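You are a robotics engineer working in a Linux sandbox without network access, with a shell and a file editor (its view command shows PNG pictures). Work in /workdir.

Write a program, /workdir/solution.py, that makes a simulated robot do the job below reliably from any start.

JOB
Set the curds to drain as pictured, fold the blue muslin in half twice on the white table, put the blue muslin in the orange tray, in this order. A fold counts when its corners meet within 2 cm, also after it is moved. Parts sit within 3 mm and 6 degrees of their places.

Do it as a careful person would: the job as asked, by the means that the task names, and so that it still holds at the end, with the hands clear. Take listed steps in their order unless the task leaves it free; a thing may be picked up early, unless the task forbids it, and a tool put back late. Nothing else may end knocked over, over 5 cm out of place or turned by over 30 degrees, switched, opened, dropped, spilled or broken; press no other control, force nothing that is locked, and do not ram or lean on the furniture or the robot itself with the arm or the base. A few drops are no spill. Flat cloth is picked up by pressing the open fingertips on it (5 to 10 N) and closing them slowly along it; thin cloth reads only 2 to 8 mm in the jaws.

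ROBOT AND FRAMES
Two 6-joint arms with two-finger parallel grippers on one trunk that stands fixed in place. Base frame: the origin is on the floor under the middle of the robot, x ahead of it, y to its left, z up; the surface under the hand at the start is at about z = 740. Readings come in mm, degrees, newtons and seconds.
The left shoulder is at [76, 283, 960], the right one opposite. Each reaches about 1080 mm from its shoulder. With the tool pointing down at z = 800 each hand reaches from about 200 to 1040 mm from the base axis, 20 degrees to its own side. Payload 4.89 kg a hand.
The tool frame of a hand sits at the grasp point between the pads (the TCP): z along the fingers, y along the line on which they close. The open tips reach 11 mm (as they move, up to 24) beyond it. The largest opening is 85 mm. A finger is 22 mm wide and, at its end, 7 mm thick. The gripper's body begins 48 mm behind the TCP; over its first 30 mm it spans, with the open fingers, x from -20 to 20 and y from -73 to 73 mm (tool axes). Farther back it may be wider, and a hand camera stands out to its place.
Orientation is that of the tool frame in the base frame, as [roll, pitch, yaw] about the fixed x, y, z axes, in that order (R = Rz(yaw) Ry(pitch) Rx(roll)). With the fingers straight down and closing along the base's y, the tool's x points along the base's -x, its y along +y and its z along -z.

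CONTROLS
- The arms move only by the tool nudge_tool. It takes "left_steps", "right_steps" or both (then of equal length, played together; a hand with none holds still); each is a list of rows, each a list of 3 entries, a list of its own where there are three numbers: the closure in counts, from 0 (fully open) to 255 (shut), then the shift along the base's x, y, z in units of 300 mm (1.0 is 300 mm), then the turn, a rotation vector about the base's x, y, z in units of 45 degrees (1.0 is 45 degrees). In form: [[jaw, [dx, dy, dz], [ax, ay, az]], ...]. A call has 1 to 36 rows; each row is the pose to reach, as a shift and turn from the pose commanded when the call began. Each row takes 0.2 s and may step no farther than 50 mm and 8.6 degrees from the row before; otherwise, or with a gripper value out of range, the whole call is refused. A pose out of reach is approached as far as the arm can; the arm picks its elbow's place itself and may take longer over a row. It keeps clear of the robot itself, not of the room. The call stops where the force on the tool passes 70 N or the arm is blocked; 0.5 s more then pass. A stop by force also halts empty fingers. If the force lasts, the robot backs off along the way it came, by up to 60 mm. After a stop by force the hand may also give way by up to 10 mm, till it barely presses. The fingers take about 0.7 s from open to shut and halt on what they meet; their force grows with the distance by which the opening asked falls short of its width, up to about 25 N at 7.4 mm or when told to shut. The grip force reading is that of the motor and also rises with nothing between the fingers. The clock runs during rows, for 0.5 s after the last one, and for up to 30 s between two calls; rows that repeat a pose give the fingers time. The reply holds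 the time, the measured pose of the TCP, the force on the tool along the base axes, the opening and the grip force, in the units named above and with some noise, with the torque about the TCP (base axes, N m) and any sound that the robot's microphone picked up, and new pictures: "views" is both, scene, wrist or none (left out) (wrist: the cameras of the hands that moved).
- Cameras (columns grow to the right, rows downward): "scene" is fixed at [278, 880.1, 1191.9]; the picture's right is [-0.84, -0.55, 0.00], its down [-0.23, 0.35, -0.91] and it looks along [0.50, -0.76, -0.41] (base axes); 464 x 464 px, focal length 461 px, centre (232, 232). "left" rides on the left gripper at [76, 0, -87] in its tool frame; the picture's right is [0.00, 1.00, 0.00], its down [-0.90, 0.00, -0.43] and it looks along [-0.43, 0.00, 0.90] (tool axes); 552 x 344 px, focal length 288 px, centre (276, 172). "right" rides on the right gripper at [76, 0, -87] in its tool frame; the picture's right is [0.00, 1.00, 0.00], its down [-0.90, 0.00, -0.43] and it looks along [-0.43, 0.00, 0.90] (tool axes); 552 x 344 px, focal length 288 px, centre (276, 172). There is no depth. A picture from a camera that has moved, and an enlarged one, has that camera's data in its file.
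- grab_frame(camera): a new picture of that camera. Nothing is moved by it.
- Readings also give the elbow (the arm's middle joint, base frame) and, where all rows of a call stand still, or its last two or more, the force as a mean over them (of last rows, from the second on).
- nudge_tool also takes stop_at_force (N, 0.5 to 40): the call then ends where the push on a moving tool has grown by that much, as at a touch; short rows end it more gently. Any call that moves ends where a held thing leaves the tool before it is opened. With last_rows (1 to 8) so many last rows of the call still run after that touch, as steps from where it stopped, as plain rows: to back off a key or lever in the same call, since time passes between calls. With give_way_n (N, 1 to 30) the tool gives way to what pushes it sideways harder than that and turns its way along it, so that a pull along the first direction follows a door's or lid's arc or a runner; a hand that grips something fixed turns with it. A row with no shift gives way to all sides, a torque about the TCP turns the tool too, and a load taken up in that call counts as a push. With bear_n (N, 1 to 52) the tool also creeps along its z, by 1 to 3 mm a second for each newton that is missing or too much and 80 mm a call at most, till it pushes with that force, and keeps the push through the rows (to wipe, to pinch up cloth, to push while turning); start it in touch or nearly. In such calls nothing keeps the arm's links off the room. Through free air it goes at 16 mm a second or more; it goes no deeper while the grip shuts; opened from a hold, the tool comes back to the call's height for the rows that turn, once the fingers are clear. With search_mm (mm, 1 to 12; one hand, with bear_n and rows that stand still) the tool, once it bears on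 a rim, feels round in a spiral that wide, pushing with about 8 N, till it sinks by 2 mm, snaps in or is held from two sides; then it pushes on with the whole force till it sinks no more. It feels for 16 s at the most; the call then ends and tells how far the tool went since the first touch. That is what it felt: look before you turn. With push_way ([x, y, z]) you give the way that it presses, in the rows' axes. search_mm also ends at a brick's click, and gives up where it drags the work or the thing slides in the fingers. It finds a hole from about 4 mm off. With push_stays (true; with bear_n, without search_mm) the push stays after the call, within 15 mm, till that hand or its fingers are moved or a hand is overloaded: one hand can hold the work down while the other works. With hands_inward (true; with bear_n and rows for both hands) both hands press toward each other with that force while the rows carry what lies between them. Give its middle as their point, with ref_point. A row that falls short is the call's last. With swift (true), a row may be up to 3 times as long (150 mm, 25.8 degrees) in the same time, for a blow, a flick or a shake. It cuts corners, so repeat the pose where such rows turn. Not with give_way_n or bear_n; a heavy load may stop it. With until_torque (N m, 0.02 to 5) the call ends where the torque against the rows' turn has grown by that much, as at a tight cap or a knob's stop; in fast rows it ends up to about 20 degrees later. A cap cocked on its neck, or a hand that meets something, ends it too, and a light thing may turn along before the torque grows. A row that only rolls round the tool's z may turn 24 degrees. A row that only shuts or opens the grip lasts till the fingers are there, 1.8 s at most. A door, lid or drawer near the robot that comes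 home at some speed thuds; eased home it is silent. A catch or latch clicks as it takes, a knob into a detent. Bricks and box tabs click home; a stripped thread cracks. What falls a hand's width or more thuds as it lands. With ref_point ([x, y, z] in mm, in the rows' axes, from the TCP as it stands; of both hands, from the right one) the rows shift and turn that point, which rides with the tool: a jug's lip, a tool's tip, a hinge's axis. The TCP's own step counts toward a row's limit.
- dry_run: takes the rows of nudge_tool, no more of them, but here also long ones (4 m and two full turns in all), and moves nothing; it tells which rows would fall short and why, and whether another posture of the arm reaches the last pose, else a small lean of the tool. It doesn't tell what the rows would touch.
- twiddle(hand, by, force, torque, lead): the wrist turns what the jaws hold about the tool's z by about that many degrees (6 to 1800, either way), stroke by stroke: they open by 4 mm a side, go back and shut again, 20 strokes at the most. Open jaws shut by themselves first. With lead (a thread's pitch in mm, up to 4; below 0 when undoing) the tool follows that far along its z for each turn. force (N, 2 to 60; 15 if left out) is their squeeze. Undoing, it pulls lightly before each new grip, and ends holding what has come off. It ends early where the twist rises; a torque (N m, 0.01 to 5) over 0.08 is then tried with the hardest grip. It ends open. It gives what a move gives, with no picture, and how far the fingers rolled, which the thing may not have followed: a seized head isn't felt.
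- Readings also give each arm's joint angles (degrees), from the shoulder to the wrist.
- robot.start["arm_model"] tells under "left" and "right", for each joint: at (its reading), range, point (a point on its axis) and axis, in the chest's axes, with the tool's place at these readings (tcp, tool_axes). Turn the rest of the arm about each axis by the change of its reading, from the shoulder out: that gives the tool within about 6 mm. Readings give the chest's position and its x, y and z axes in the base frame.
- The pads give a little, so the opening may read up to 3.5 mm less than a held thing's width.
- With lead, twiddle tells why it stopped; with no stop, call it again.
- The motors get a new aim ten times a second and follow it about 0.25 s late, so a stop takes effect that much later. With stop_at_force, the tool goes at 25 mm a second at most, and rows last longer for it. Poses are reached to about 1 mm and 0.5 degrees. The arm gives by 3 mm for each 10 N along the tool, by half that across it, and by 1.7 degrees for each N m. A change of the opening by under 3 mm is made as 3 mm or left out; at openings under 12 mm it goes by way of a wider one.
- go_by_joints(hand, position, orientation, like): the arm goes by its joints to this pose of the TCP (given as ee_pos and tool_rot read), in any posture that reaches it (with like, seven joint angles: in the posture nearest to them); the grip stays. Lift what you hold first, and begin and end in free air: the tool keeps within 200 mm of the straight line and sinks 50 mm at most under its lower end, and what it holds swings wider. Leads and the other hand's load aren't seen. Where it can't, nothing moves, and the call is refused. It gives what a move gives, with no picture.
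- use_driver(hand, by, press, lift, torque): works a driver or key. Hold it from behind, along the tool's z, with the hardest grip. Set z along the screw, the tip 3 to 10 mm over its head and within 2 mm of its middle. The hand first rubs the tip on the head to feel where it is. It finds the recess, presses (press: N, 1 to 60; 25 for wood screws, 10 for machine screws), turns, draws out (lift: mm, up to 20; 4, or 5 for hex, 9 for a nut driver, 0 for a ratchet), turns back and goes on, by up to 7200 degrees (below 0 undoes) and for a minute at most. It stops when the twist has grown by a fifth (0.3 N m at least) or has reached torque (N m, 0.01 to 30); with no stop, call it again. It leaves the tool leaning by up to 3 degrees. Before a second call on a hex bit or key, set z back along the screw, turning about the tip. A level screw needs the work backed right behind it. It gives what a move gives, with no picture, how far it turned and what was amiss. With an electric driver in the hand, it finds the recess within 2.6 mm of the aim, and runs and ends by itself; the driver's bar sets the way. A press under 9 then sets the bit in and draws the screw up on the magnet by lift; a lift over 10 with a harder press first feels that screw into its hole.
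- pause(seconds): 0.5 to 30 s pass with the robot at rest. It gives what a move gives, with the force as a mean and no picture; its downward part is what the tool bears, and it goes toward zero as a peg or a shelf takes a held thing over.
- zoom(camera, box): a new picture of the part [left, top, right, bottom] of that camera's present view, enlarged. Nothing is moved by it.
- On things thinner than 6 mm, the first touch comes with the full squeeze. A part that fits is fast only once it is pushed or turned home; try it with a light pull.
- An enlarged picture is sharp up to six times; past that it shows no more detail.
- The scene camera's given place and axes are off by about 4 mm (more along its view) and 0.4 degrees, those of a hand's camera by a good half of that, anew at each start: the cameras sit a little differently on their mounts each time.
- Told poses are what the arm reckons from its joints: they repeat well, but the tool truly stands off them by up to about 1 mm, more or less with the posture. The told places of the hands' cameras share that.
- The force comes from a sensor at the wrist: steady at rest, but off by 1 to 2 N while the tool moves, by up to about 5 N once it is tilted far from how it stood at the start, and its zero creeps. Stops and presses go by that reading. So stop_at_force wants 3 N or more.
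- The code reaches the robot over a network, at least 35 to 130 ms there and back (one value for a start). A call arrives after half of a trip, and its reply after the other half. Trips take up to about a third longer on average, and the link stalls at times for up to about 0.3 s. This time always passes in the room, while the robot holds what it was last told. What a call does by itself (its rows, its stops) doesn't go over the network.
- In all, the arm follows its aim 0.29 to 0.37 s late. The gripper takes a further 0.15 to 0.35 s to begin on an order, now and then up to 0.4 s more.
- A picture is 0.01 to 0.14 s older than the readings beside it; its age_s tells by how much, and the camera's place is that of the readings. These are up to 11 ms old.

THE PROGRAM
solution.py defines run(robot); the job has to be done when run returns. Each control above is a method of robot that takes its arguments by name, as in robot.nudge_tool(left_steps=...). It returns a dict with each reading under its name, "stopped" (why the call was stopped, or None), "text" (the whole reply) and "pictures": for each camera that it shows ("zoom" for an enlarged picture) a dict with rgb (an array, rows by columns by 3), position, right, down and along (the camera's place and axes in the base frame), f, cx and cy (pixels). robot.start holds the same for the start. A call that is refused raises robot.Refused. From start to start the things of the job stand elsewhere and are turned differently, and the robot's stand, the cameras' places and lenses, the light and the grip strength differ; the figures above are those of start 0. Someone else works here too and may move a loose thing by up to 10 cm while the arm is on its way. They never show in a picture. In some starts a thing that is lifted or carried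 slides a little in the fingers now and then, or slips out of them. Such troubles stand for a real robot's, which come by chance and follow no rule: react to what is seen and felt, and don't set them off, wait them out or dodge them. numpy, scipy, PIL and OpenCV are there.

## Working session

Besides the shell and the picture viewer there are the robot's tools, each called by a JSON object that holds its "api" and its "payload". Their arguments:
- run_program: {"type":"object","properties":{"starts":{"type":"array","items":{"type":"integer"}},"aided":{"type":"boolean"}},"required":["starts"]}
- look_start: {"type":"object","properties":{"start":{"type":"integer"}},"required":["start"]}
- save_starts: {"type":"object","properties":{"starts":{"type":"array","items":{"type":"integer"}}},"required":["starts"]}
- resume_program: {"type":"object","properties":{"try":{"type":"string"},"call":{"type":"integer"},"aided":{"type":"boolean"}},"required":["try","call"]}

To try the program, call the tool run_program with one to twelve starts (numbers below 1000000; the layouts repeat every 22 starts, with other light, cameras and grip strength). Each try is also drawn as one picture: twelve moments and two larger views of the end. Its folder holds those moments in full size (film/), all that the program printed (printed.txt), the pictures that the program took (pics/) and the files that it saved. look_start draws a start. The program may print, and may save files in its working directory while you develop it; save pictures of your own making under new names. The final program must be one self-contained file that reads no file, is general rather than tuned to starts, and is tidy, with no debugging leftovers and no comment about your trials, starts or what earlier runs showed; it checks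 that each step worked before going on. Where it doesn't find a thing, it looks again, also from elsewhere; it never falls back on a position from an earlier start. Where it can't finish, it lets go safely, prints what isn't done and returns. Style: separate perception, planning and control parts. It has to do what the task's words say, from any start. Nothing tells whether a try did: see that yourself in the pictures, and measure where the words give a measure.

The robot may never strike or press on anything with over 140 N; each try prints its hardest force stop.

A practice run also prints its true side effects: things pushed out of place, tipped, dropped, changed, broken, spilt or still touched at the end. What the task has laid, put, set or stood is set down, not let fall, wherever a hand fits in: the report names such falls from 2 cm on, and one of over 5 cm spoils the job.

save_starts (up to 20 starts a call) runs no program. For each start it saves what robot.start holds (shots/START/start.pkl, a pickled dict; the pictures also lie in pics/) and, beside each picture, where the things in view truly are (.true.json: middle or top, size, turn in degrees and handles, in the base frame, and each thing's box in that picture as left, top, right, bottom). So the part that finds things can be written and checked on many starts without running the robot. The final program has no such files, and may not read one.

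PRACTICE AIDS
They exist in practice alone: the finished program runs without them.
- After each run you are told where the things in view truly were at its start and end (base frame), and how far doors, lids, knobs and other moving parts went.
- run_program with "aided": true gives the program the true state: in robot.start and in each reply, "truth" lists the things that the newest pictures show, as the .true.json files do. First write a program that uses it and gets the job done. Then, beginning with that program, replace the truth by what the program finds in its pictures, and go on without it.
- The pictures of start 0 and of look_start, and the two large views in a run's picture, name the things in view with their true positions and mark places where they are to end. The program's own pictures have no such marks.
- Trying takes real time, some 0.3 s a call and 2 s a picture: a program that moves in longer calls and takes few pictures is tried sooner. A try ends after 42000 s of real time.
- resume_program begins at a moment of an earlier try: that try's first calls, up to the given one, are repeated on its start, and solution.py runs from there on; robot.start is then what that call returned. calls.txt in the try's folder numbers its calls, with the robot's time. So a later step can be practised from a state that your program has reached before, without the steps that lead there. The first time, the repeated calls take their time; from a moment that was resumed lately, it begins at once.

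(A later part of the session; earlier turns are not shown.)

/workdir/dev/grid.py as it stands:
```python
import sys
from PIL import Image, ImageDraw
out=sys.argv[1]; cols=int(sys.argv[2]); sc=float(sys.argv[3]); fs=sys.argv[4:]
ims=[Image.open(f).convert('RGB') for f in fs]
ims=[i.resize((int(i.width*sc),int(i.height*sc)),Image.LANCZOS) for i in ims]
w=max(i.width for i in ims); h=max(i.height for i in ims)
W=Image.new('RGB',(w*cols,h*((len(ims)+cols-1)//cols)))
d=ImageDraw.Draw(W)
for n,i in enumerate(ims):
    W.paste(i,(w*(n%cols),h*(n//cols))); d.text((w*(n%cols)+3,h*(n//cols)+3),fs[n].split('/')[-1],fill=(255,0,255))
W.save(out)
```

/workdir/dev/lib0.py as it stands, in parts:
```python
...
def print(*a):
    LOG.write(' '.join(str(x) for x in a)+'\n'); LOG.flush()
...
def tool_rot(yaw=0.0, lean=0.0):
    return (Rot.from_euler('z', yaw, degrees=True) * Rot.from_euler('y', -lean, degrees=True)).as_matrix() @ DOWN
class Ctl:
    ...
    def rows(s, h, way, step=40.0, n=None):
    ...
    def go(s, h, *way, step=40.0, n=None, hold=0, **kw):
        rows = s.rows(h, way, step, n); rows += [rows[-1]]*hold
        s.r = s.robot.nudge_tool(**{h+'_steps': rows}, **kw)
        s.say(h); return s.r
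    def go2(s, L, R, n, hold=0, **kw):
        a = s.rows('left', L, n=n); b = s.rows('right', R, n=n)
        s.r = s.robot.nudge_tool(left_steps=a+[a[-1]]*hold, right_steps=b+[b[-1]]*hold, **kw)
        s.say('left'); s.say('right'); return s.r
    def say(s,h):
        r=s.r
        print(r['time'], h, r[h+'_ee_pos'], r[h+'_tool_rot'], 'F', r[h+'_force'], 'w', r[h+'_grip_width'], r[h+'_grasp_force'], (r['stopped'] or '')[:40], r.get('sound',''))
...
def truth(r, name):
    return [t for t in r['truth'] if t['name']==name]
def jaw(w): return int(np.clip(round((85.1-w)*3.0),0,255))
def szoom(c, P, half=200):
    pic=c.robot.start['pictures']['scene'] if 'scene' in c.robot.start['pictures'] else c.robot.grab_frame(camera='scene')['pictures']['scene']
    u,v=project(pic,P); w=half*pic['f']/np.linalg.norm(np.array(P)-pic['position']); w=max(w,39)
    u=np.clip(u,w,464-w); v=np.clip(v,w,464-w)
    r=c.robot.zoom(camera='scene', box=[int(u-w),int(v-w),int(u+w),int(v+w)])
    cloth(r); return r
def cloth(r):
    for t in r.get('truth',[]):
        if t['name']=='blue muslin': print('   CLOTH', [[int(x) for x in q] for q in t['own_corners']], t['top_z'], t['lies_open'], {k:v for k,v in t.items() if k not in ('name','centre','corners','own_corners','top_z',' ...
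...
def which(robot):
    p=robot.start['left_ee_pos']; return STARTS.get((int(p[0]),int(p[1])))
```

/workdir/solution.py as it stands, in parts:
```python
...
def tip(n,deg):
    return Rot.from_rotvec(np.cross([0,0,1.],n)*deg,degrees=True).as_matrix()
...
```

View /workdir/dev/g.png

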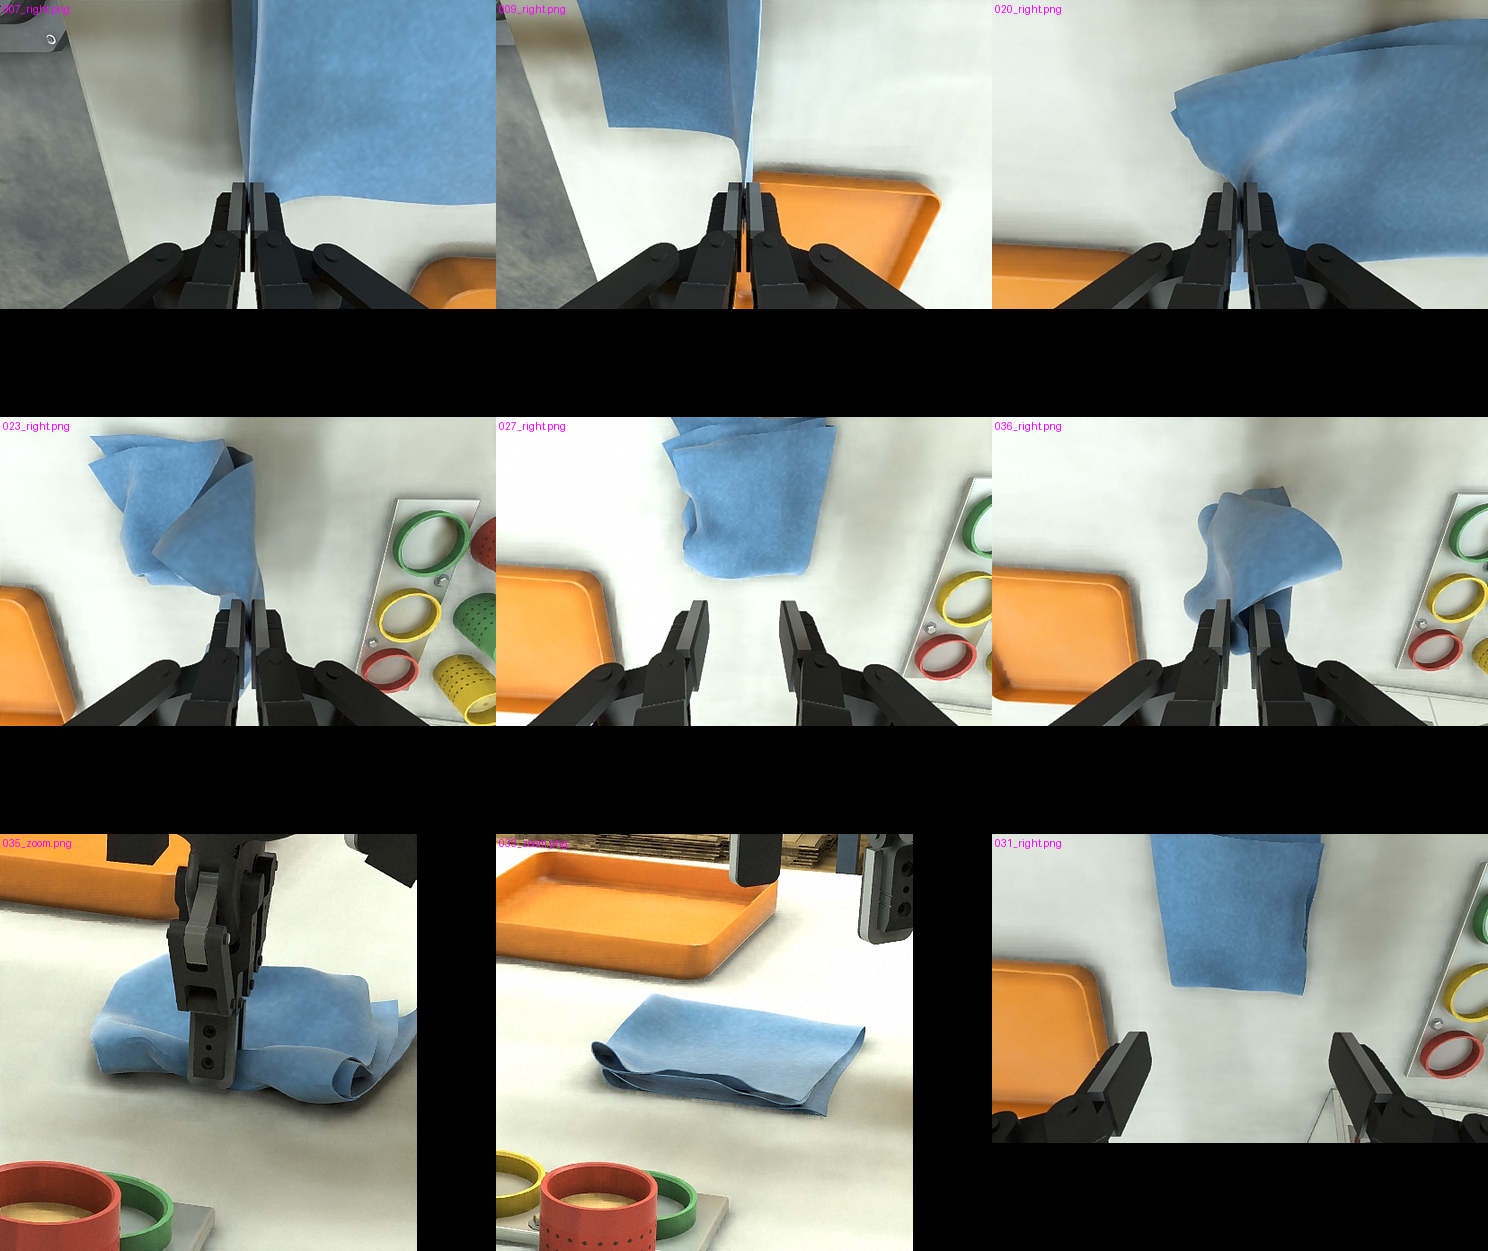

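```bash
cd /workdir; cat >> dev/lib0.py <<'EOF'
def rot(axis,deg): return Rot.from_rotvec(np.array(axis,float)*deg,degrees=True).as_matrix()
X,Y,Z=np.eye(3)
def spare(h,p,R):
    s=1 if h=='left' else -1
    c=np.asarray(p)-242.1*R[:,2]-[60,420*s,960]
    th=math.atan2(c[1],c[0])+s*math.asin(134/math.hypot(c[0],c[1]))
    a=np.array([-math.sin(th),math.cos(th),0]); u=np.cross(R[:,2],a); u/=np.linalg.norm(u)
    w=c-100*u; w=w-a*(w@a)
    return 817-np.linalg.norm(w)
def reach(h,tip,R,margin=14,depth=24):
    s=1 if h=='left' else -1
    d=np.array([tip[0]-60,tip[1]-420*s,0.]); d/=np.linalg.norm(d)
    for l in np.arange(0,45,1.0):
        Q=rot(np.cross(d,Z),l)@R
        if spare(h,tip-depth*Q[:,2],Q)>margin: break
    return (tip-depth*Q[:,2],Q)
def path(c,ways,step=30.,hold=0,**kw):
    hs=list(ways); K=len(ways[hs[0]]); n=[1]*K
    for h in hs:
        pa,Ra=c.pose(h)
        for k,w in enumerate(ways[h]):
            pb=pa if w[0] is None else np.array(w[0],float); Rb=Ra if w[1] is None else w[1]
            n[k]=max(n[k],math.ceil(np.linalg.norm(pb-pa)/step-0.05),math.ceil(np.degrees(Rot.from_matrix(Rb@Ra.T).magnitude())/8)); pa,Ra=pb,Rb
    if sum(n)+hold>36 and K>1:
        path(c,{h:ways[h][:K//2] for h in hs},step); return path(c,{h:ways[h][K//2:] for h in hs},step,hold,**kw)
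    args={}
    for h in hs:
        a=c.rows(h,ways[h],n=n); args[h+'_steps']=a+[a[-1]]*hold
    c.r=c.robot.nudge_tool(**args,**kw)
    for h in hs: c.say(h)
    if c.r['stopped']: print(c.r['stopped'])
    cloth(c.r); return c.r
def corners(r): return np.array(truth(r,'blue muslin')[0]['own_corners'])
V3=lambda *a: np.array(a,float)
EOF
cat > dev/e6.py <<'EOF'
def fold1(c,y0=-205):
    W,gap=34,2
    L=V3(682-gap+W/2,38-16,763); R=V3(680-gap+W/2,-265+16,763); Q=tool_rot(-90,0)
    path(c,{'left':[(L+[-30,0,200],Q,jaw(W)),(L+[0,0,60],Q),(L+[0,0,10],Q),(L+[0,0,4],Q)],'right':[(R+[-30,0,200],Q,jaw(W)),(R+[0,0,60],Q),(R+[0,0,10],Q),(R+[0,0,4],Q)]},45,hold=1)
    c.go2([(None,None)],[(None,None)],n=[5],bear_n=7)
    c.go2([(None,None,255)],[(None,None,255)],n=[10],hold=1,bear_n=7)
    pl,pr=c.pose('left')[0],c.pose('right')[0]; m=(pl+pr)/2; half=np.linalg.norm(pl-pr)/2-1
    def both(seq,j=None,**kw):
        return path(c,{'left':[(V3(*p)+rot(Z,a)@Y*half,tool_rot(a-90),j) for p,a in seq],'right':[(V3(*p)-rot(Z,a)@Y*half,tool_rot(a-90),j) for p,a in seq]},**kw)
    xm=605-28+151; z=765
    both([(m+[-5,0,30],0),(m+[-10,0,170],0),(m+[20,0,292],0)])
    both([((m[0]+20+(xm-m[0]-20)*t,m[1]+(y0-10-m[1])*t,z+292),90*t) for t in np.arange(1,7)/6],hold=4,step=20)
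    r=both([((xm,y0+d,z+h),90) for d,h in ((-10,270),(10,250),(50,213),(100,173),(130,148))],views='wrist',step=25)
    C=corners(r); near=(C[2,1]+C[3,1])/2; xm=(C[2,0]+C[3,0])/2
    both([((xm,near+d,z+h),90) for d,h in ((150,120),(105,100),(45,45),(24,12))],step=25)
    both([((xm,near+24,z+12),90)],jaw(45),hold=1)
    both([((xm,near+24,z+70),90)],step=40)
    return szoom(c,[xm,near+70,760],190)
def fold2(c,r,vee):
    C=corners(r); ye=(C[0,1]+C[3,1])/2; xe=(C[0,0]+C[3,0])/2; F=(C[1]+C[2])/2
    depth=601-xe; print('depth',depth)
    def ways(seq,j=None):
        out={}
        for h,s in (('left',1),('right',-1)):
            out[h]=[]
            for (x,y,z),lean in seq:
                Q=rot(Y,-lean)@rot(X,-s*vee)@tool_rot(-90*s)
                p,Q=reach(h,V3(x,y+s*57,z),Q); out[h].append((p,Q,j))
        return out
    ym=ye+71
    w=ways([((540,ym,900),30)],jaw(45))
    w['left'][0]=(w['left'][0][0]+[0,80,0],)+w['left'][0][1:]; w['right'][0]=(w['right'][0][0]+[0,-80,0],)+w['right'][0][1:]
    pr=c.pose('right')[0]; pl=c.pose('left')[0]
    path(c,{'left':[(pl+[-30,150,90],tool_rot(-30)),w['left'][0]],'right':[(pr+[-100,-150,90],tool_rot(30)),w['right'][0]]},45)
    path(c,ways([((555,ym,800),85),((555,ym,742),85),((598,ym,742),85)]),40,hold=1,views='both')
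    szoom(c,[600,ym,750],130)
    path(c,ways([((598,ym,742),85)],255),hold=2,views='wrist')
    ax=(xe+F[0])/2; a=ax-598; yf=F[1]+71
    endx=F[0]-depth-3
    seq=[((ax-a*math.cos(t),ym+(yf-ym)*t/math.pi,744+108*math.sin(t)),max(0,85-math.degrees(t))) for t in np.radians([15,40,65,90])]
    path(c,ways(seq),25,views='wrist'); szoom(c,[ax,ym,790],170)
    seq=[((ax+(endx-ax)*u,yf,z),0) for u,z in ((0.4,840),(0.72,808),(0.92,775),(1,752))]
    path(c,ways(seq),25); szoom(c,[ax+60,ym,770],130)
    path(c,ways([((endx,yf,752),0)],jaw(36)),hold=1)
    path(c,ways([((endx+15,yf,760),0),((endx+20,yf,810),0)]),25)
    path(c,{'left':[([780,60,960],tool_rot(-80)),([600,300,980],tool_rot(0),0)],'right':[([800,-220,930],tool_rot(60)),([ax+130,ym,930],tool_rot(0),0)]},45,views='wrist')
    return szoom(c,[ax+70,ym,760],130)
def transfer(c,r,W,gap,lift):
    C=corners(r); K=C.mean(0); K[2]=741; d=V3(1,-1,0)/math.sqrt(2)
    out=(C@d).max()-K@d
    Q=tool_rot(45); P=K+d*(out+gap-W/2)+[0,0,23]
    path(c,{'right':[(P+[0,0,60],Q,jaw(W)),(P+[0,0,8],Q)]},40,hold=1)
    c.go('right',(None,None),n=[5],bear_n=7)
    c.go('right',(None,None,255),n=[int(W/3.3)],hold=1,bear_n=7,views='wrist'); szoom(c,P,100)
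    P=c.pose('right')[0]-[0,0,24]
    t=[q for q in c.robot.start['truth'] if q['name']=='cloth tray'][0]; T=V3(*t['top'])
    a=min([t['yaw']+45+90*k for k in range(-3,4)],key=lambda a:abs(a+80)); u=rot(Z,a)@X
    def pose(p,z,ang): return reach('right',V3(p[0],p[1],z),tool_rot(ang+90))
    E=T-u*130
    if lift<150:
        path(c,{'right':[pose(P+d*10,740+lift*.6,-45),pose(P+d*25,740+lift,-45),pose(E,740+lift,a)]},20,views='wrist'); szoom(c,E+[0,60,20],170)
        path(c,{'right':[pose(T,740+lift,a)]},20); szoom(c,E+[0,0,20],170)
        path(c,{'right':[pose(T+u*50,775,a),pose(T+u*78,754,a)]},20)
    else:
        path(c,{'right':[pose(P,770,-45),pose(P-d*40,860,-45),pose(P-d*90,975,-45)]},25,views='wrist'); szoom(c,P-d*90+[0,0,120],170)
        path(c,{'right':[pose(T-u*90,975,a)]},25,hold=2)
        path(c,{'right':[pose(T-u*90,925,a),pose(T-u*30,860,a)]},25); szoom(c,T+[0,0,50],170)
        path(c,{'right':[pose(T+u*40,795,a),pose(T+u*78,754,a)]},25)
    path(c,{'right':[(None,None,jaw(34))]},hold=1)
    path(c,{'right':[pose(T+u*78,820,a),pose(T+[30,0,0],920,-90)+(0,)]},40,views='wrist')
    szoom(c,T,140)
def run(robot):
    c = Ctl(robot); V=which(robot)
    vee,W,gap,lift={1:(15,50,2,55),2:(15,50,2,240),4:(20,60,2,55),10:(15,40,-18,55),0:(20,60,-5,90)}[V]
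    r=fold1(c); r=fold2(c,r,vee); transfer(c,r,W,gap,lift)
EOF
cat dev/lib0.py dev/e6.py > solution.py; python3 - <<'EOF'
import os; os.chdir('/tmp')
exec(open('/workdir/solution.py').read())
import builtins
for h,p,l in [('left',[1021,283,790],0),('left',[1021,283,790],15),('left',[930,90,850],0),('left',[850.5,100.6,950.2],0),('right',[960,-248,767.9],25.3)]: builtins.print(spare(h,p,tool_rot(0,l)))
EOF
```

```text
-47.43497686924184
13.902273365705241
-14.346811123433554
39.49405772766511
103.44666603004066
```

{"api": "run_program", "payload": {"starts": [0,1,2,4,10], "aided": true}}

```text
start 0: the program ran to its end; ended at 67 s after 34 calls; force stops 0; side effects: none; picture: runs/009_start0/film.png
truly, at the start (base frame, mm): green curd mould middle [851.0, 190.0, 770.0], turned -96.0 degrees; stemmed follower middle [787.0, 323.0, 770.0], turned -85.0 degrees; ring weight middle [772.0, 421.0, 750.0], turned -90.0 degrees; yellow curd mould middle [937.0, 199.0, 770.0], turned -91.0 degrees; stemmed follower middle [772.0, 215.0, 770.0], turned -78.0 degrees; ring weight middle [865.0, 404.0, 750.0], turned -60.0 degrees; red curd mould middle [652.0, 107.0, 770.0], turned -90.0 degrees; stemmed follower middle [888.0, 331.0, 770.0], turned -89.0 degrees; ring weight middle [954.0, 401.0, 750.0], turned -82.0 degrees; pressing bar middle [679.0, 297.0, 746.0], turned -73.0 degrees; blue muslin middle [836.0, -121.0, 740.0], its own corners [[681.0, 38.0, 741.0], [678.0, -265.0, 741.0], [982.0, -273.0, 741.0], [984.0, 29.0, 742.0]], 100% lying open; white table top [950.0, -70.0, 740.0], turned -90.0 degrees; cloth tray top [800.0, -436.0, 744.0], turned -72.0 degrees; orange tray middle [800.0, -436.0, 755.0], turned -72.0 degrees
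truly, at the end (base frame, mm): green curd mould middle [851.0, 190.0, 770.0], turned -96.0 degrees; stemmed follower middle [787.0, 323.0, 770.0], turned -85.0 degrees; ring weight middle [772.0, 421.0, 750.0], turned -90.0 degrees; yellow curd mould middle [937.0, 199.0, 770.0], turned -91.0 degrees; stemmed follower middle [772.0, 215.0, 770.0], turned -78.0 degrees; ring weight middle [865.0, 404.0, 750.0], turned -60.0 degrees; red curd mould middle [652.0, 107.0, 770.0], turned -90.0 degrees; stemmed follower middle [888.0, 331.0, 770.0], turned -89.0 degrees; ring weight middle [954.0, 401.0, 750.0], turned -82.0 degrees; pressing bar middle [679.0, 297.0, 746.0], turned -73.0 degrees; blue muslin middle [732.0, -148.0, 742.0], its own corners [[585.0, -215.0, 743.0], [882.0, -212.0, 741.0], [880.0, -217.0, 741.0], [579.0, -214.0, 735.0]], 52% lying open; white table top [950.0, -70.0, 740.0], turned -90.0 degrees; cloth tray top [800.0, -436.0, 744.0], turned -72.0 degrees; orange tray middle [800.0, -436.0, 755.0], turned -72.0 degrees

start 1: the program ran to its end; ended at 72 s after 34 calls; force stops 0; side effects: none; picture: runs/009_start1/film.png
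truly, at the start (base frame, mm): green curd mould middle [849.0, 198.0, 770.0], turned -85.0 degrees; stemmed follower middle [720.0, 286.0, 770.0], turned -89.0 degrees; ring weight middle [759.0, 383.0, 750.0], turned -80.0 degrees; yellow curd mould middle [942.0, 202.0, 770.0], turned -111.0 degrees; stemmed follower middle [790.0, 273.0, 770.0], turned -89.0 degrees; ring weight middle [845.0, 362.0, 750.0], turned -90.0 degrees; red curd mould middle [758.0, 185.0, 770.0], turned -64.0 degrees; stemmed follower middle [916.0, 291.0, 770.0], turned -80.0 degrees; ring weight middle [954.0, 367.0, 750.0], turned -109.0 degrees; pressing bar middle [657.0, 266.0, 746.0], turned -92.0 degrees; blue muslin middle [836.0, -121.0, 740.0], its own corners [[681.0, 38.0, 741.0], [678.0, -265.0, 741.0], [982.0, -273.0, 741.0], [984.0, 29.0, 742.0]], 100% lying open; white table top [950.0, -70.0, 740.0], turned -90.0 degrees; cloth tray top [919.0, -432.0, 744.0], turned -94.0 degrees
truly, at the end (base frame, mm): green curd mould middle [849.0, 198.0, 770.0], turned -85.0 degrees; stemmed follower middle [720.0, 286.0, 770.0], turned -89.0 degrees; ring weight middle [759.0, 383.0, 750.0], turned -80.0 degrees; yellow curd mould middle [942.0, 202.0, 770.0], turned -111.0 degrees; stemmed follower middle [790.0, 273.0, 770.0], turned -89.0 degrees; ring weight middle [845.0, 362.0, 750.0], turned -90.0 degrees; red curd mould middle [758.0, 185.0, 770.0], turned -64.0 degrees; stemmed follower middle [916.0, 291.0, 770.0], turned -80.0 degrees; ring weight middle [954.0, 367.0, 750.0], turned -109.0 degrees; pressing bar middle [657.0, 266.0, 746.0], turned -92.0 degrees; blue muslin middle [732.0, -161.0, 742.0], its own corners [[583.0, -232.0, 739.0], [879.0,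 -228.0, 742.0], [880.0, -230.0, 741.0], [580.0, -224.0, 734.0]], 52% lying open; white table top [950.0, -70.0, 740.0], turned -90.0 degrees; cloth tray top [920.0, -434.0, 744.0], turned -94.0 degrees; orange tray middle [920.0, -434.0, 755.0], turned -94.0 degrees

start 2: the program ran to its end; ended at 71 s after 35 calls; force stops 0; side effects: none; picture: runs/009_start2/film.png
truly, at the start (base frame, mm): green curd mould middle [851.0, 185.0, 770.0], turned -101.0 degrees; stemmed follower middle [767.0, 240.0, 770.0], turned -111.0 degrees; ring weight middle [766.0, 361.0, 750.0], turned -80.0 degrees; yellow curd mould middle [939.0, 213.0, 770.0], turned -82.0 degrees; stemmed follower middle [842.0, 299.0, 770.0], turned -86.0 degrees; ring weight middle [844.0, 393.0, 750.0], turned -66.0 degrees; red curd mould middle [676.0, 99.0, 770.0], turned -75.0 degrees; stemmed follower middle [952.0, 295.0, 770.0], turned -97.0 degrees; ring weight middle [936.0, 370.0, 750.0], turned -78.0 degrees; pressing bar middle [689.0, 309.0, 746.0], turned -84.0 degrees; blue muslin middle [836.0, -121.0, 740.0], its own corners [[681.0, 38.0, 741.0], [678.0, -265.0, 741.0], [982.0, -273.0, 741.0], [984.0, 29.0, 742.0]], 100% lying open; white table top [950.0, -70.0, 740.0], turned -90.0 degrees; cloth tray top [947.0, -468.0, 744.0], turned -124.0 degrees
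truly, at the end (base frame, mm): green curd mould middle [851.0, 185.0, 770.0], turned -101.0 degrees; stemmed follower middle [767.0, 240.0, 770.0], turned -111.0 degrees; ring weight middle [766.0, 361.0, 750.0], turned -80.0 degrees; yellow curd mould middle [939.0, 213.0, 770.0], turned -82.0 degrees; stemmed follower middle [842.0, 299.0, 770.0], turned -86.0 degrees; ring weight middle [844.0, 393.0, 750.0], turned -66.0 degrees; red curd mould middle [676.0, 99.0, 770.0], turned -75.0 degrees; stemmed follower middle [952.0, 295.0, 770.0], turned -97.0 degrees; ring weight middle [936.0, 370.0, 750.0], turned -78.0 degrees; pressing bar middle [689.0, 309.0, 746.0], turned -84.0 degrees; blue muslin middle [736.0, -144.0, 742.0], its own corners [[588.0, -214.0, 741.0], [884.0, -212.0, 741.0], [883.0, -215.0, 741.0], [582.0, -208.0, 735.0]], 51% lying open; white table top [950.0, -70.0, 740.0], turned -90.0 degrees; cloth tray top [947.0, -468.0, 744.0], turned -124.0 degrees; orange tray middle [947.0, -468.0, 755.0], turned -124.0 degrees

start 4: the program ran to its end; ended at 76 s after 34 calls; force stops 0; side effects: none; picture: runs/009_start4/film.png
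truly, at the start (base frame, mm): green curd mould middle [850.0, 182.0, 770.0], turned -93.0 degrees; stemmed follower middle [752.0, 331.0, 770.0], turned -62.0 degrees; ring weight middle [841.0, 433.0, 750.0], turned -109.0 degrees; yellow curd mould middle [941.0, 187.0, 770.0], turned -105.0 degrees; stemmed follower middle [855.0, 262.0, 770.0], turned -91.0 degrees; ring weight middle [864.0, 361.0, 750.0], turned -74.0 degrees; red curd mould middle [765.0, 194.0, 770.0], turned -88.0 degrees; stemmed follower middle [945.0, 280.0, 770.0], turned -70.0 degrees; ring weight middle [970.0, 400.0, 750.0], turned -108.0 degrees; pressing bar middle [661.0, 228.0, 746.0], turned -76.0 degrees; blue muslin middle [836.0, -121.0, 740.0], its own corners [[681.0, 38.0, 741.0], [678.0, -265.0, 741.0], [982.0, -273.0, 741.0], [984.0, 30.0, 742.0]], 100% lying open; white table top [950.0, -70.0, 740.0], turned -90.0 degrees; cloth tray top [872.0, -462.0, 744.0], turned -65.0 degrees
truly, at the end (base frame, mm): green curd mould middle [850.0, 182.0, 770.0], turned -93.0 degrees; stemmed follower middle [752.0, 331.0, 770.0], turned -62.0 degrees; ring weight middle [841.0, 433.0, 750.0], turned -109.0 degrees; yellow curd mould middle [941.0, 187.0, 770.0], turned -105.0 degrees; stemmed follower middle [855.0, 262.0, 770.0], turned -91.0 degrees; ring weight middle [864.0, 361.0, 750.0], turned -74.0 degrees; red curd mould middle [765.0, 194.0, 770.0], turned -88.0 degrees; stemmed follower middle [945.0, 280.0, 770.0], turned -70.0 degrees; ring weight middle [970.0, 400.0, 750.0], turned -108.0 degrees; pressing bar middle [661.0, 228.0, 746.0], turned -76.0 degrees; blue muslin middle [754.0, -153.0, 742.0], its own corners [[602.0, -219.0, 741.0], [898.0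, -231.0, 741.0], [895.0, -235.0, 741.0], [596.0, -207.0, 740.0]], 53% lying open; white table top [950.0, -70.0, 740.0], turned -90.0 degrees; cloth tray top [872.0, -462.0, 744.0], turned -65.0 degrees; orange tray middle [872.0, -462.0, 755.0], turned -65.0 degrees

start 10: the program ran to its end; ended at 67 s after 34 calls; force stops 0; side effects: none; picture: runs/009_start10/film.png
truly, at the start (base frame, mm): green curd mould middle [854.0, 186.0, 770.0], turned -90.0 degrees; stemmed follower middle [781.0, 291.0, 770.0], turned -109.0 degrees; ring weight middle [848.0, 442.0, 750.0], turned -80.0 degrees; yellow curd mould middle [950.0, 187.0, 770.0], turned -105.0 degrees; stemmed follower middle [861.0, 289.0, 770.0], turned -99.0 degrees; ring weight middle [783.0, 366.0, 750.0], turned -81.0 degrees; red curd mould middle [755.0, 205.0, 770.0], turned -89.0 degrees; stemmed follower middle [955.0, 281.0, 770.0], turned -83.0 degrees; ring weight middle [957.0, 375.0, 750.0], turned -82.0 degrees; pressing bar middle [634.0, 242.0, 746.0], turned -91.0 degrees; blue muslin middle [836.0, -121.0, 740.0], its own corners [[681.0, 38.0, 741.0], [678.0, -265.0, 741.0], [982.0, -273.0, 741.0], [984.0, 29.0, 742.0]], 100% lying open; white table top [950.0, -70.0, 740.0], turned -90.0 degrees; cloth tray top [800.0, -442.0, 744.0], turned -120.0 degrees
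truly, at the end (base frame, mm): green curd mould middle [854.0, 186.0, 770.0], turned -90.0 degrees; stemmed follower middle [781.0, 291.0, 770.0], turned -109.0 degrees; ring weight middle [848.0, 442.0, 750.0], turned -80.0 degrees; yellow curd mould middle [950.0, 187.0, 770.0], turned -105.0 degrees; stemmed follower middle [861.0, 289.0, 770.0], turned -99.0 degrees; ring weight middle [783.0, 366.0, 750.0], turned -81.0 degrees; red curd mould middle [755.0, 205.0, 770.0], turned -89.0 degrees; stemmed follower middle [955.0, 281.0, 770.0], turned -83.0 degrees; ring weight middle [957.0, 375.0, 750.0], turned -82.0 degrees; pressing bar middle [634.0, 242.0, 746.0], turned -91.0 degrees; blue muslin middle [729.0, -159.0, 742.0], its own corners [[581.0, -220.0, 744.0], [876.0, -227.0, 741.0], [875.0, -233.0, 741.0], [576.0, -220.0, 731.0]], 52% lying open; cloth tray top [800.0, -442.0, 744.0], turned -120.0 degrees; orange tray middle [800.0, -442.0, 755.0], turned -120.0 degrees
```

```bash
cd /workdir; ds=$(ls -d runs/* | tail -5); fs=""; for d in $ds; do echo $d; grep -E "CLOTH|stopped|depth|short" $d/log.txt | cut -c1-110;  fs="$fs $(ls $d/pics/*zoom.png)"; done; python3 dev/grid.py dev/g.png 9 0.45 $fs
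```

```text
runs/009_start0
   CLOTH [[681, 38, 741], [678, -265, 741], [982, -273, 741], [984, 29, 742]] 742.0 1.0 {}
   CLOTH [[716, 37, 1029], [716, -263, 1028], [704, -266, 755], [716, 34, 760]] 1043.0 0.09 {}
   CLOTH [[580, -215, 1032], [879, -216, 1033], [881, -215, 759], [580, -229, 764]] 1047.0 0.07 {}
   CLOTH [[581, -75, 888], [879, -75, 888], [880, -220, 741], [580, -215, 733]] 902.0 0.54 {}
   CLOTH [[581, -195, 753], [881, -195, 752], [880, -220, 741], [580, -214, 733]] 766.0 0.52 {}
   CLOTH [[585, -215, 743], [880, -213, 742], [880, -220, 741], [579, -214, 735]] 759.0 0.52 {}
   CLOTH [[585, -215, 743], [880, -213, 742], [880, -220, 741], [579, -214, 735]] 759.0 0.52 {}
   CLOTH [[585, -215, 743], [880, -213, 742], [880, -220, 741], [579, -214, 735]] 759.0 0.52 {}
depth 19.0
   CLOTH [[585, -215, 743], [880, -213, 742], [880, -220, 741], [579, -214, 735]] 759.0 0.52 {}
   CLOTH [[585, -215, 743], [880, -213, 742], [880, -220, 741], [579, -214, 735]] 759.0 0.52 {}
   CLOTH [[585, -215, 743], [880, -213, 742], [880, -220, 741], [579, -214, 735]] 759.0 0.52 {}
   CLOTH [[585, -215, 743], [880, -213, 742], [880, -220, 741], [579, -214, 735]] 759.0 0.52 {}
   CLOTH [[585, -215, 743], [880, -213, 742], [880, -220, 741], [579, -214, 735]] 759.0 0.52 {}
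   CLOTH [[585, -215, 743], [880, -213, 742], [880, -220, 741], [579, -214, 735]] 759.0 0.52 {}
   CLOTH [[585, -215, 743], [881, -215, 741], [880, -220, 741], [579, -214, 735]] 759.0 0.52 {}
   CLOTH [[585, -215, 743], [881, -215, 741], [880, -220, 741], [579, -214, 735]] 759.0 0.52 {}
   CLOTH [[585, -215, 743], [882, -211, 741], [881, -216, 741], [579, -214, 735]] 759.0 0.51 {}
   CLOTH [[585, -215, 743], [882, -212, 741], [880, -217, 741], [579, -214, 735]] 759.0 0.52 {}
   CLOTH [[585, -215, 743], [882, -212, 741], [880, -217, 741], [579, -214, 735]] 759.0 0.52 {}
   CLOTH [[585, -215, 743], [882, -212, 741], [880, -217, 741], [579, -214, 735]] 759.0 0.52 {}
   CLOTH [[585, -215, 743], [882, -212, 741], [880, -217, 741], [579, -214, 735]] 759.0 0.52 {}
55.5 right [783.6, -265.3, 763.3] [-180.0, -0.4, -135.0] F [0.5, -0.4, 1.2] w 36.1 0.2 stopped in row 7 (right
   CLOTH [[585, -215, 743], [882, -212, 741], [880, -217, 741], [579, -214, 735]] 759.0 0.52 {}
   CLOTH [[585, -215, 743], [882, -212, 741], [880, -217, 741], [579, -214, 735]] 759.0 0.52 {}
   CLOTH [[585, -215, 743], [882, -212, 741], [880, -217, 741], [579, -214, 735]] 759.0 0.52 {}
   CLOTH [[585, -215, 743], [882, -212, 741], [880, -217, 741], [579, -214, 735]] 759.0 0.52 {}
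   CLOTH [[585, -215, 743], [882, -212, 741], [880, -217, 741], [579, -214, 735]] 759.0 0.52 {}
   CLOTH [[585, -215, 743], [882, -212, 741], [880, -217, 741], [579, -214, 735]] 759.0 0.52 {}
   CLOTH [[585, -215, 743], [882, -212, 741], [880, -217, 741], [579, -214, 735]] 759.0 0.52 {}
   CLOTH [[585, -215, 743], [882, -212, 741], [880, -217, 741], [579, -214, 735]] 759.0 0.52 {}
   CLOTH [[585, -215, 743], [882, -212, 741], [880, -217, 741], [579, -214, 735]] 759.0 0.52 {}
runs/009_start1
   CLOTH [[681, 38, 741], [678, -265, 741], [982, -273, 741], [984, 29, 742]] 742.0 1.0 {}
11.1 left [697.5, 21.9, 765.2] [179.7, 0.1, 90.2] F [-0.2, 0.0, 1.2] w 4.1 0.1 stopped in row 9 (right hand): 
11.1 right [695.4, -248.4, 765.0] [179.8, 0.2, 90.2] F [0.4, 0.0, 0.9] w 3.5 0.1 stopped in row 9 (right hand)
   CLOTH [[717, 37, 1032], [717, -260, 1033], [704, -268, 761], [721, 32, 764]] 1048.0 0.11 {}
   CLOTH [[580, -215, 1032], [875, -216, 1033], [882, -214, 761], [581, -216, 763]] 1048.0 0.1 {}
   CLOTH [[582, -75, 889], [876, -76, 890], [878, -234, 741], [582, -227, 735]] 904.0 0.57 {}
   CLOTH [[582, -207, 752], [878, -208, 753], [878, -234, 741], [582, -225, 735]] 767.0 0.5 {}
   CLOTH [[583, -233, 739], [877, -231, 742], [878, -234, 741], [580, -224, 735]] 759.0 0.52 {}
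   CLOTH [[583, -233, 739], [877, -231, 742], [878, -234, 741], [580, -224, 735]] 759.0 0.52 {}
   CLOTH [[583, -233, 739], [877, -231, 742], [878, -234, 741], [580, -224, 735]] 759.0 0.52 {}
depth 19.5
   CLOTH [[583, -233, 739], [877, -231, 742], [878, -234, 741], [580, -224, 735]] 759.0 0.52 {}
   CLOTH [[583, -233, 739], [877, -231, 742], [878, -234, 741], [580, -224, 735]] 759.0 0.52 {}
   CLOTH [[583, -233, 739], [877, -231, 742], [878, -234, 741], [580, -224, 735]] 759.0 0.52 {}
   CLOTH [[583, -233, 739], [877, -231, 742], [878, -234, 741], [580, -224, 735]] 759.0 0.52 {}
   CLOTH [[583, -233, 739], [877, -231, 742], [878, -234, 741], [580, -224, 735]] 759.0 0.52 {}
   CLOTH [[583, -233, 739], [877, -231, 742], [878, -234, 741], [580, -224, 735]] 759.0 0.52 {}
   CLOTH [[583, -233, 739], [878, -232, 742], [878, -234, 741], [580, -224, 735]] 759.0 0.52 {}
   CLOTH [[583, -233, 739], [878, -232, 742], [878, -234, 741], [580, -224, 735]] 759.0 0.52 {}
   CLOTH [[583, -232, 739], [879, -227, 742], [880, -228, 741], [580, -224, 734]] 759.0 0.51 {}
   CLOTH [[583, -232, 739], [879, -228, 742], [880, -230, 741], [580, -224, 734]] 758.0 0.52 {}
   CLOTH [[583, -232, 739], [879, -228, 742], [880, -230, 741], [580, -224, 734]] 758.0 0.52 {}
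   CLOTH [[583, -232, 739], [879, -228, 742], [880, -230, 741], [580, -224, 734]] 758.0 0.52 {}
   CLOTH [[583, -232, 739], [879, -228, 742], [880, -230, 741], [580, -224, 734]] 758.0 0.52 {}
   CLOTH [[583, -232, 739], [879, -228, 742], [880, -230, 741], [580, -224, 734]] 758.0 0.52 {}
   CLOTH [[583, -232, 739], [879, -228, 742], [880, -230, 741], [580, -224, 734]] 758.0 0.52 {}
   CLOTH [[583, -232, 739], [879, -228, 742], [880, -230, 741], [580, -224, 734]] 758.0 0.52 {}
   CLOTH [[583, -232, 739], [879, -228, 742], [880, -230, 741], [580, -224, 734]] 758.0 0.52 {}
   CLOTH [[583, -232, 739], [879, -228, 742], [880, -230, 741], [580, -224, 734]] 758.0 0.52 {}
   CLOTH [[583, -232, 739], [879, -228, 742], [880, -230, 741], [580, -224, 734]] 758.0 0.52 {}
   CLOTH [[583, -232, 739], [879, -228, 742], [880, -230, 741], [580, -224, 734]] 758.0 0.52 {}
   CLOTH [[583, -232, 739], [879, -228, 742], [880, -230, 741], [580, -224, 734]] 758.0 0.52 {}
   CLOTH [[583, -232, 739], [879, -228, 742], [880, -230, 741], [580, -224, 734]] 758.0 0.52 {}
runs/009_start10
   CLOTH [[681, 38, 741], [678, -265, 741], [982, -273, 741], [984, 29, 742]] 742.0 1.0 {}
   CLOTH [[716, 37, 1028], [715, -263, 1029], [701, -269, 756], [716, 33, 759]] 1043.0 0.09 {}
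   CLOTH [[580, -215, 1033], [879, -216, 1032], [880, -212, 759], [579, -208, 765]] 1047.0 0.07 {}
   CLOTH [[580, -76, 888], [878, -75, 888], [874, -235, 741], [578, -219, 730]] 903.0 0.57 {}
   CLOTH [[579, -203, 752], [877, -204, 753], [875, -233, 741], [577, -220, 729]] 767.0 0.52 {}
   CLOTH [[581, -220, 744], [875, -225, 742], [875, -233, 741], [575, -220, 731]] 759.0 0.52 {}
   CLOTH [[581, -220, 744], [875, -225, 742], [875, -233, 741], [575, -220, 731]] 759.0 0.52 {}
   CLOTH [[581, -220, 744], [875, -225, 742], [875, -233, 741], [575, -220, 731]] 759.0 0.52 {}
depth 23.0
   CLOTH [[581, -220, 744], [875, -225, 742], [875, -233, 741], [575, -220, 731]] 759.0 0.52 {}
   CLOTH [[581, -220, 744], [875, -225, 742], [875, -233, 741], [575, -220, 731]] 759.0 0.52 {}
   CLOTH [[581, -220, 744], [875, -225, 742], [875, -233, 741], [575, -220, 731]] 759.0 0.52 {}
   CLOTH [[581, -220, 744], [875, -225, 742], [875, -233, 741], [575, -220, 731]] 759.0 0.52 {}
   CLOTH [[581, -220, 744], [875, -225, 742], [875, -233, 741], [575, -220, 731]] 759.0 0.52 {}
   CLOTH [[581, -220, 744], [875, -225, 742], [875, -233, 741], [575, -220, 731]] 759.0 0.52 {}
   CLOTH [[581, -220, 744], [876, -226, 741], [875, -233, 741], [576, -220, 731]] 759.0 0.52 {}
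   CLOTH [[581, -220, 744], [876, -226, 741], [875, -233, 741], [576, -220, 731]] 758.0 0.52 {}
   CLOTH [[581, -220, 744], [876, -227, 741], [875, -233, 741], [576, -220, 731]] 758.0 0.52 {}
   CLOTH [[581, -220, 744], [876, -227, 741], [875, -233, 741], [576, -220, 731]] 758.0 0.52 {}
   CLOTH [[581, -220, 744], [876, -227, 741], [875, -233, 741], [576, -220, 731]] 758.0 0.52 {}
   CLOTH [[581, -220, 744], [876, -227, 741], [875, -233, 741], [576, -220, 731]] 758.0 0.52 {}
   CLOTH [[581, -220, 744], [876, -227, 741], [875, -233, 741], [576, -220, 731]] 758.0 0.52 {}
   CLOTH [[581, -220, 744], [876, -227, 741], [875, -233, 741], [576, -220, 731]] 758.0 0.52 {}
   CLOTH [[581, -220, 744], [876, -227, 741], [875, -233, 741], [576, -220, 731]] 758.0 0.52 {}
   CLOTH [[581, -220, 744], [876, -227, 741], [875, -233, 741], [576, -220, 731]] 758.0 0.52 {}
   CLOTH [[581, -220, 744], [876, -227, 741], [875, -233, 741], [576, -220, 731]] 758.0 0.52 {}
   CLOTH [[581, -220, 744], [876, -227, 741], [875, -233, 741], [576, -220, 731]] 758.0 0.52 {}
   CLOTH [[581, -220, 744], [876, -227, 741], [875, -233, 741], [576, -220, 731]] 758.0 0.52 {}
   CLOTH [[581, -220, 744], [876, -227, 741], [875, -233, 741], [576, -220, 731]] 758.0 0.52 {}
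   CLOTH [[581, -220, 744], [876, -227, 741], [875, -233, 741], [576, -220, 731]] 758.0 0.52 {}
   CLOTH [[581, -220, 744], [876, -227, 741], [875, -233, 741], [576, -220, 731]] 758.0 0.52 {}
runs/009_start2
   CLOTH [[681, 38, 741], [678, -265, 741], [982, -273, 741], [984, 29, 742]] 742.0 1.0 {}
   CLOTH [[715, 37, 1029], [717, -263, 1029], [699, -269, 757], [719, 31, 760]] 1043.0 0.1 {}
   CLOTH [[580, -215, 1032], [881, -215, 1033], [883, -209, 760], [583, -231, 763]] 1046.0 0.07 {}
   CLOTH [[579, -75, 889], [879, -74, 889], [882, -214, 741], [583, -213, 734]] 902.0 0.53 {}
   CLOTH [[584, -189, 752], [885, -190, 752], [883, -217, 741], [582, -208, 735]] 766.0 0.51 {}
   CLOTH [[588, -214, 741], [883, -212, 742], [883, -216, 741], [582, -208, 735]] 759.0 0.52 {}
   CLOTH [[588, -214, 741], [883, -212, 742], [883, -216, 741], [582, -208, 735]] 759.0 0.52 {}
   CLOTH [[588, -214, 741], [883, -212, 742], [883, -216, 741], [582, -208, 735]] 759.0 0.52 {}
depth 16.0
   CLOTH [[588, -214, 741], [883, -212, 742], [883, -216, 741], [582, -208, 735]] 759.0 0.52 {}
   CLOTH [[588, -214, 741], [883, -212, 742], [883, -216, 741], [582, -208, 735]] 759.0 0.52 {}
   CLOTH [[588, -214, 741], [883, -212, 742], [883, -216, 741], [582, -208, 735]] 759.0 0.52 {}
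   CLOTH [[588, -214, 741], [883, -212, 742], [883, -216, 741], [582, -208, 735]] 759.0 0.52 {}
   CLOTH [[588, -214, 741], [883, -212, 742], [883, -216, 741], [582, -208, 735]] 759.0 0.52 {}
   CLOTH [[588, -214, 741], [883, -212, 742], [883, -216, 741], [582, -208, 735]] 759.0 0.52 {}
   CLOTH [[588, -214, 741], [884, -214, 741], [883, -216, 741], [582, -208, 735]] 759.0 0.51 {}
   CLOTH [[588, -214, 741], [884, -214, 741], [883, -216, 741], [582, -208, 735]] 759.0 0.51 {}
   CLOTH [[588, -214, 741], [884, -212, 741], [884, -214, 741], [582, -208, 735]] 759.0 0.51 {}
   CLOTH [[588, -214, 741], [884, -212, 741], [883, -215, 741], [582, -208, 735]] 759.0 0.51 {}
   CLOTH [[588, -214, 741], [884, -212, 741], [883, -215, 741], [582, -208, 735]] 759.0 0.51 {}
   CLOTH [[588, -214, 741], [884, -212, 741], [883, -215, 741], [582, -208, 735]] 759.0 0.51 {}
   CLOTH [[588, -214, 741], [884, -212, 741], [883, -215, 741], [582, -208, 735]] 759.0 0.51 {}
56.1 right [794.3, -272.3, 762.5] [-180.0, 0.0, -135.2] F [0.4, -0.1, -0.1] w 43.6 0.1 stopped in row 2 (right
   CLOTH [[588, -214, 741], [884, -212, 741], [883, -215, 741], [582, -208, 735]] 759.0 0.51 {}
   CLOTH [[588, -214, 741], [884, -212, 741], [883, -215, 741], [582, -208, 735]] 759.0 0.51 {}
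   CLOTH [[588, -214, 741], [884, -212, 741], [883, -215, 741], [582, -208, 735]] 759.0 0.51 {}
   CLOTH [[588, -214, 741], [884, -212, 741], [883, -215, 741], [582, -208, 735]] 759.0 0.51 {}
   CLOTH [[588, -214, 741], [884, -212, 741], [883, -215, 741], [582, -208, 735]] 759.0 0.51 {}
   CLOTH [[588, -214, 741], [884, -212, 741], [883, -215, 741], [582, -208, 735]] 759.0 0.51 {}
   CLOTH [[588, -214, 741], [884, -212, 741], [883, -215, 741], [582, -208, 735]] 759.0 0.51 {}
   CLOTH [[588, -214, 741], [884, -212, 741], [883, -215, 741], [582, -208, 735]] 759.0 0.51 {}
   CLOTH [[588, -214, 741], [884, -212, 741], [883, -215, 741], [582, -208, 735]] 759.0 0.51 {}
   CLOTH [[588, -214, 741], [884, -212, 741], [883, -215, 741], [582, -208, 735]] 759.0 0.51 {}
runs/009_start4
   CLOTH [[681, 38, 741], [678, -265, 741], [982, -273, 741], [984, 30, 742]] 742.0 1.0 {}
   CLOTH [[716, 37, 1029], [715, -262, 1031], [705, -270, 758], [719, 31, 760]] 1045.0 0.08 {}
   CLOTH [[580, -216, 1032], [878, -215, 1032], [880, -210, 759], [579, -220, 763]] 1045.0 0.07 {}
   CLOTH [[581, -75, 888], [878, -75, 889], [876, -237, 741], [583, -227, 735]] 902.0 0.56 {}
   CLOTH [[581, -208, 752], [879, -208, 753], [876, -236, 741], [582, -226, 735]] 766.0 0.49 {}
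   CLOTH [[587, -239, 738], [876, -235, 742], [876, -236, 741], [582, -226, 735]] 762.0 0.5 {}
   CLOTH [[587, -239, 738], [876, -235, 742], [876, -236, 741], [582, -226, 735]] 762.0 0.5 {}
   CLOTH [[587, -239, 738], [876, -235, 742], [876, -236, 741], [582, -226, 735]] 762.0 0.5 {}
depth 16.5
   CLOTH [[587, -239, 738], [876, -235, 742], [876, -236, 741], [582, -226, 735]] 762.0 0.5 {}
   CLOTH [[587, -239, 738], [876, -235, 742], [876, -236, 741], [582, -226, 735]] 762.0 0.5 {}
   CLOTH [[587, -239, 738], [876, -235, 742], [876, -236, 741], [582, -226, 735]] 762.0 0.5 {}
   CLOTH [[587, -239, 738], [876, -235, 742], [876, -236, 741], [582, -226, 735]] 762.0 0.5 {}
   CLOTH [[587, -239, 738], [876, -235, 742], [876, -236, 741], [582, -226, 735]] 762.0 0.5 {}
   CLOTH [[587, -239, 738], [876, -235, 742], [876, -236, 741], [582, -226, 735]] 762.0 0.5 {}
   CLOTH [[587, -239, 738], [876, -235, 742], [876, -236, 741], [582, -226, 735]] 762.0 0.5 {}
   CLOTH [[587, -239, 738], [876, -235, 742], [876, -236, 741], [582, -226, 735]] 762.0 0.5 {}
   CLOTH [[592, -226, 741], [886, -233, 741], [883, -237, 741], [587, -215, 738]] 759.0 0.52 {}
   CLOTH [[602, -219, 741], [898, -231, 741], [895, -235, 741], [596, -207, 740]] 759.0 0.53 {}
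   CLOTH [[602, -219, 741], [898, -231, 741], [895, -235, 741], [596, -207, 740]] 759.0 0.53 {}
   CLOTH [[602, -219, 741], [898, -231, 741], [895, -235, 741], [596, -207, 740]] 759.0 0.53 {}
   CLOTH [[602, -219, 741], [898, -231, 741], [895, -235, 741], [596, -207, 740]] 759.0 0.53 {}
   CLOTH [[602, -219, 741], [898, -231, 741], [895, -235, 741], [596, -207, 740]] 759.0 0.53 {}
   CLOTH [[602, -219, 741], [898, -231, 741], [895, -235, 741], [596, -207, 740]] 759.0 0.53 {}
   CLOTH [[602, -219, 741], [898, -231, 741], [895, -235, 741], [596, -207, 740]] 759.0 0.53 {}
   CLOTH [[602, -219, 741], [898, -231, 741], [895, -235, 741], [596, -207, 740]] 759.0 0.53 {}
   CLOTH [[602, -219, 741], [898, -231, 741], [895, -235, 741], [596, -207, 740]] 759.0 0.53 {}
   CLOTH [[602, -219, 741], [898, -231, 741], [895, -235, 741], [596, -207, 740]] 759.0 0.53 {}
   CLOTH [[602, -219, 741], [898, -231, 741], [895, -235, 741], [596, -207, 740]] 759.0 0.53 {}
   CLOTH [[602, -219, 741], [898, -231, 741], [895, -235, 741], [596, -207, 740]] 759.0 0.53 {}
   CLOTH [[602, -219, 741], [898, -231, 741], [895, -235, 741], [596, -207, 740]] 759.0 0.53 {}
```

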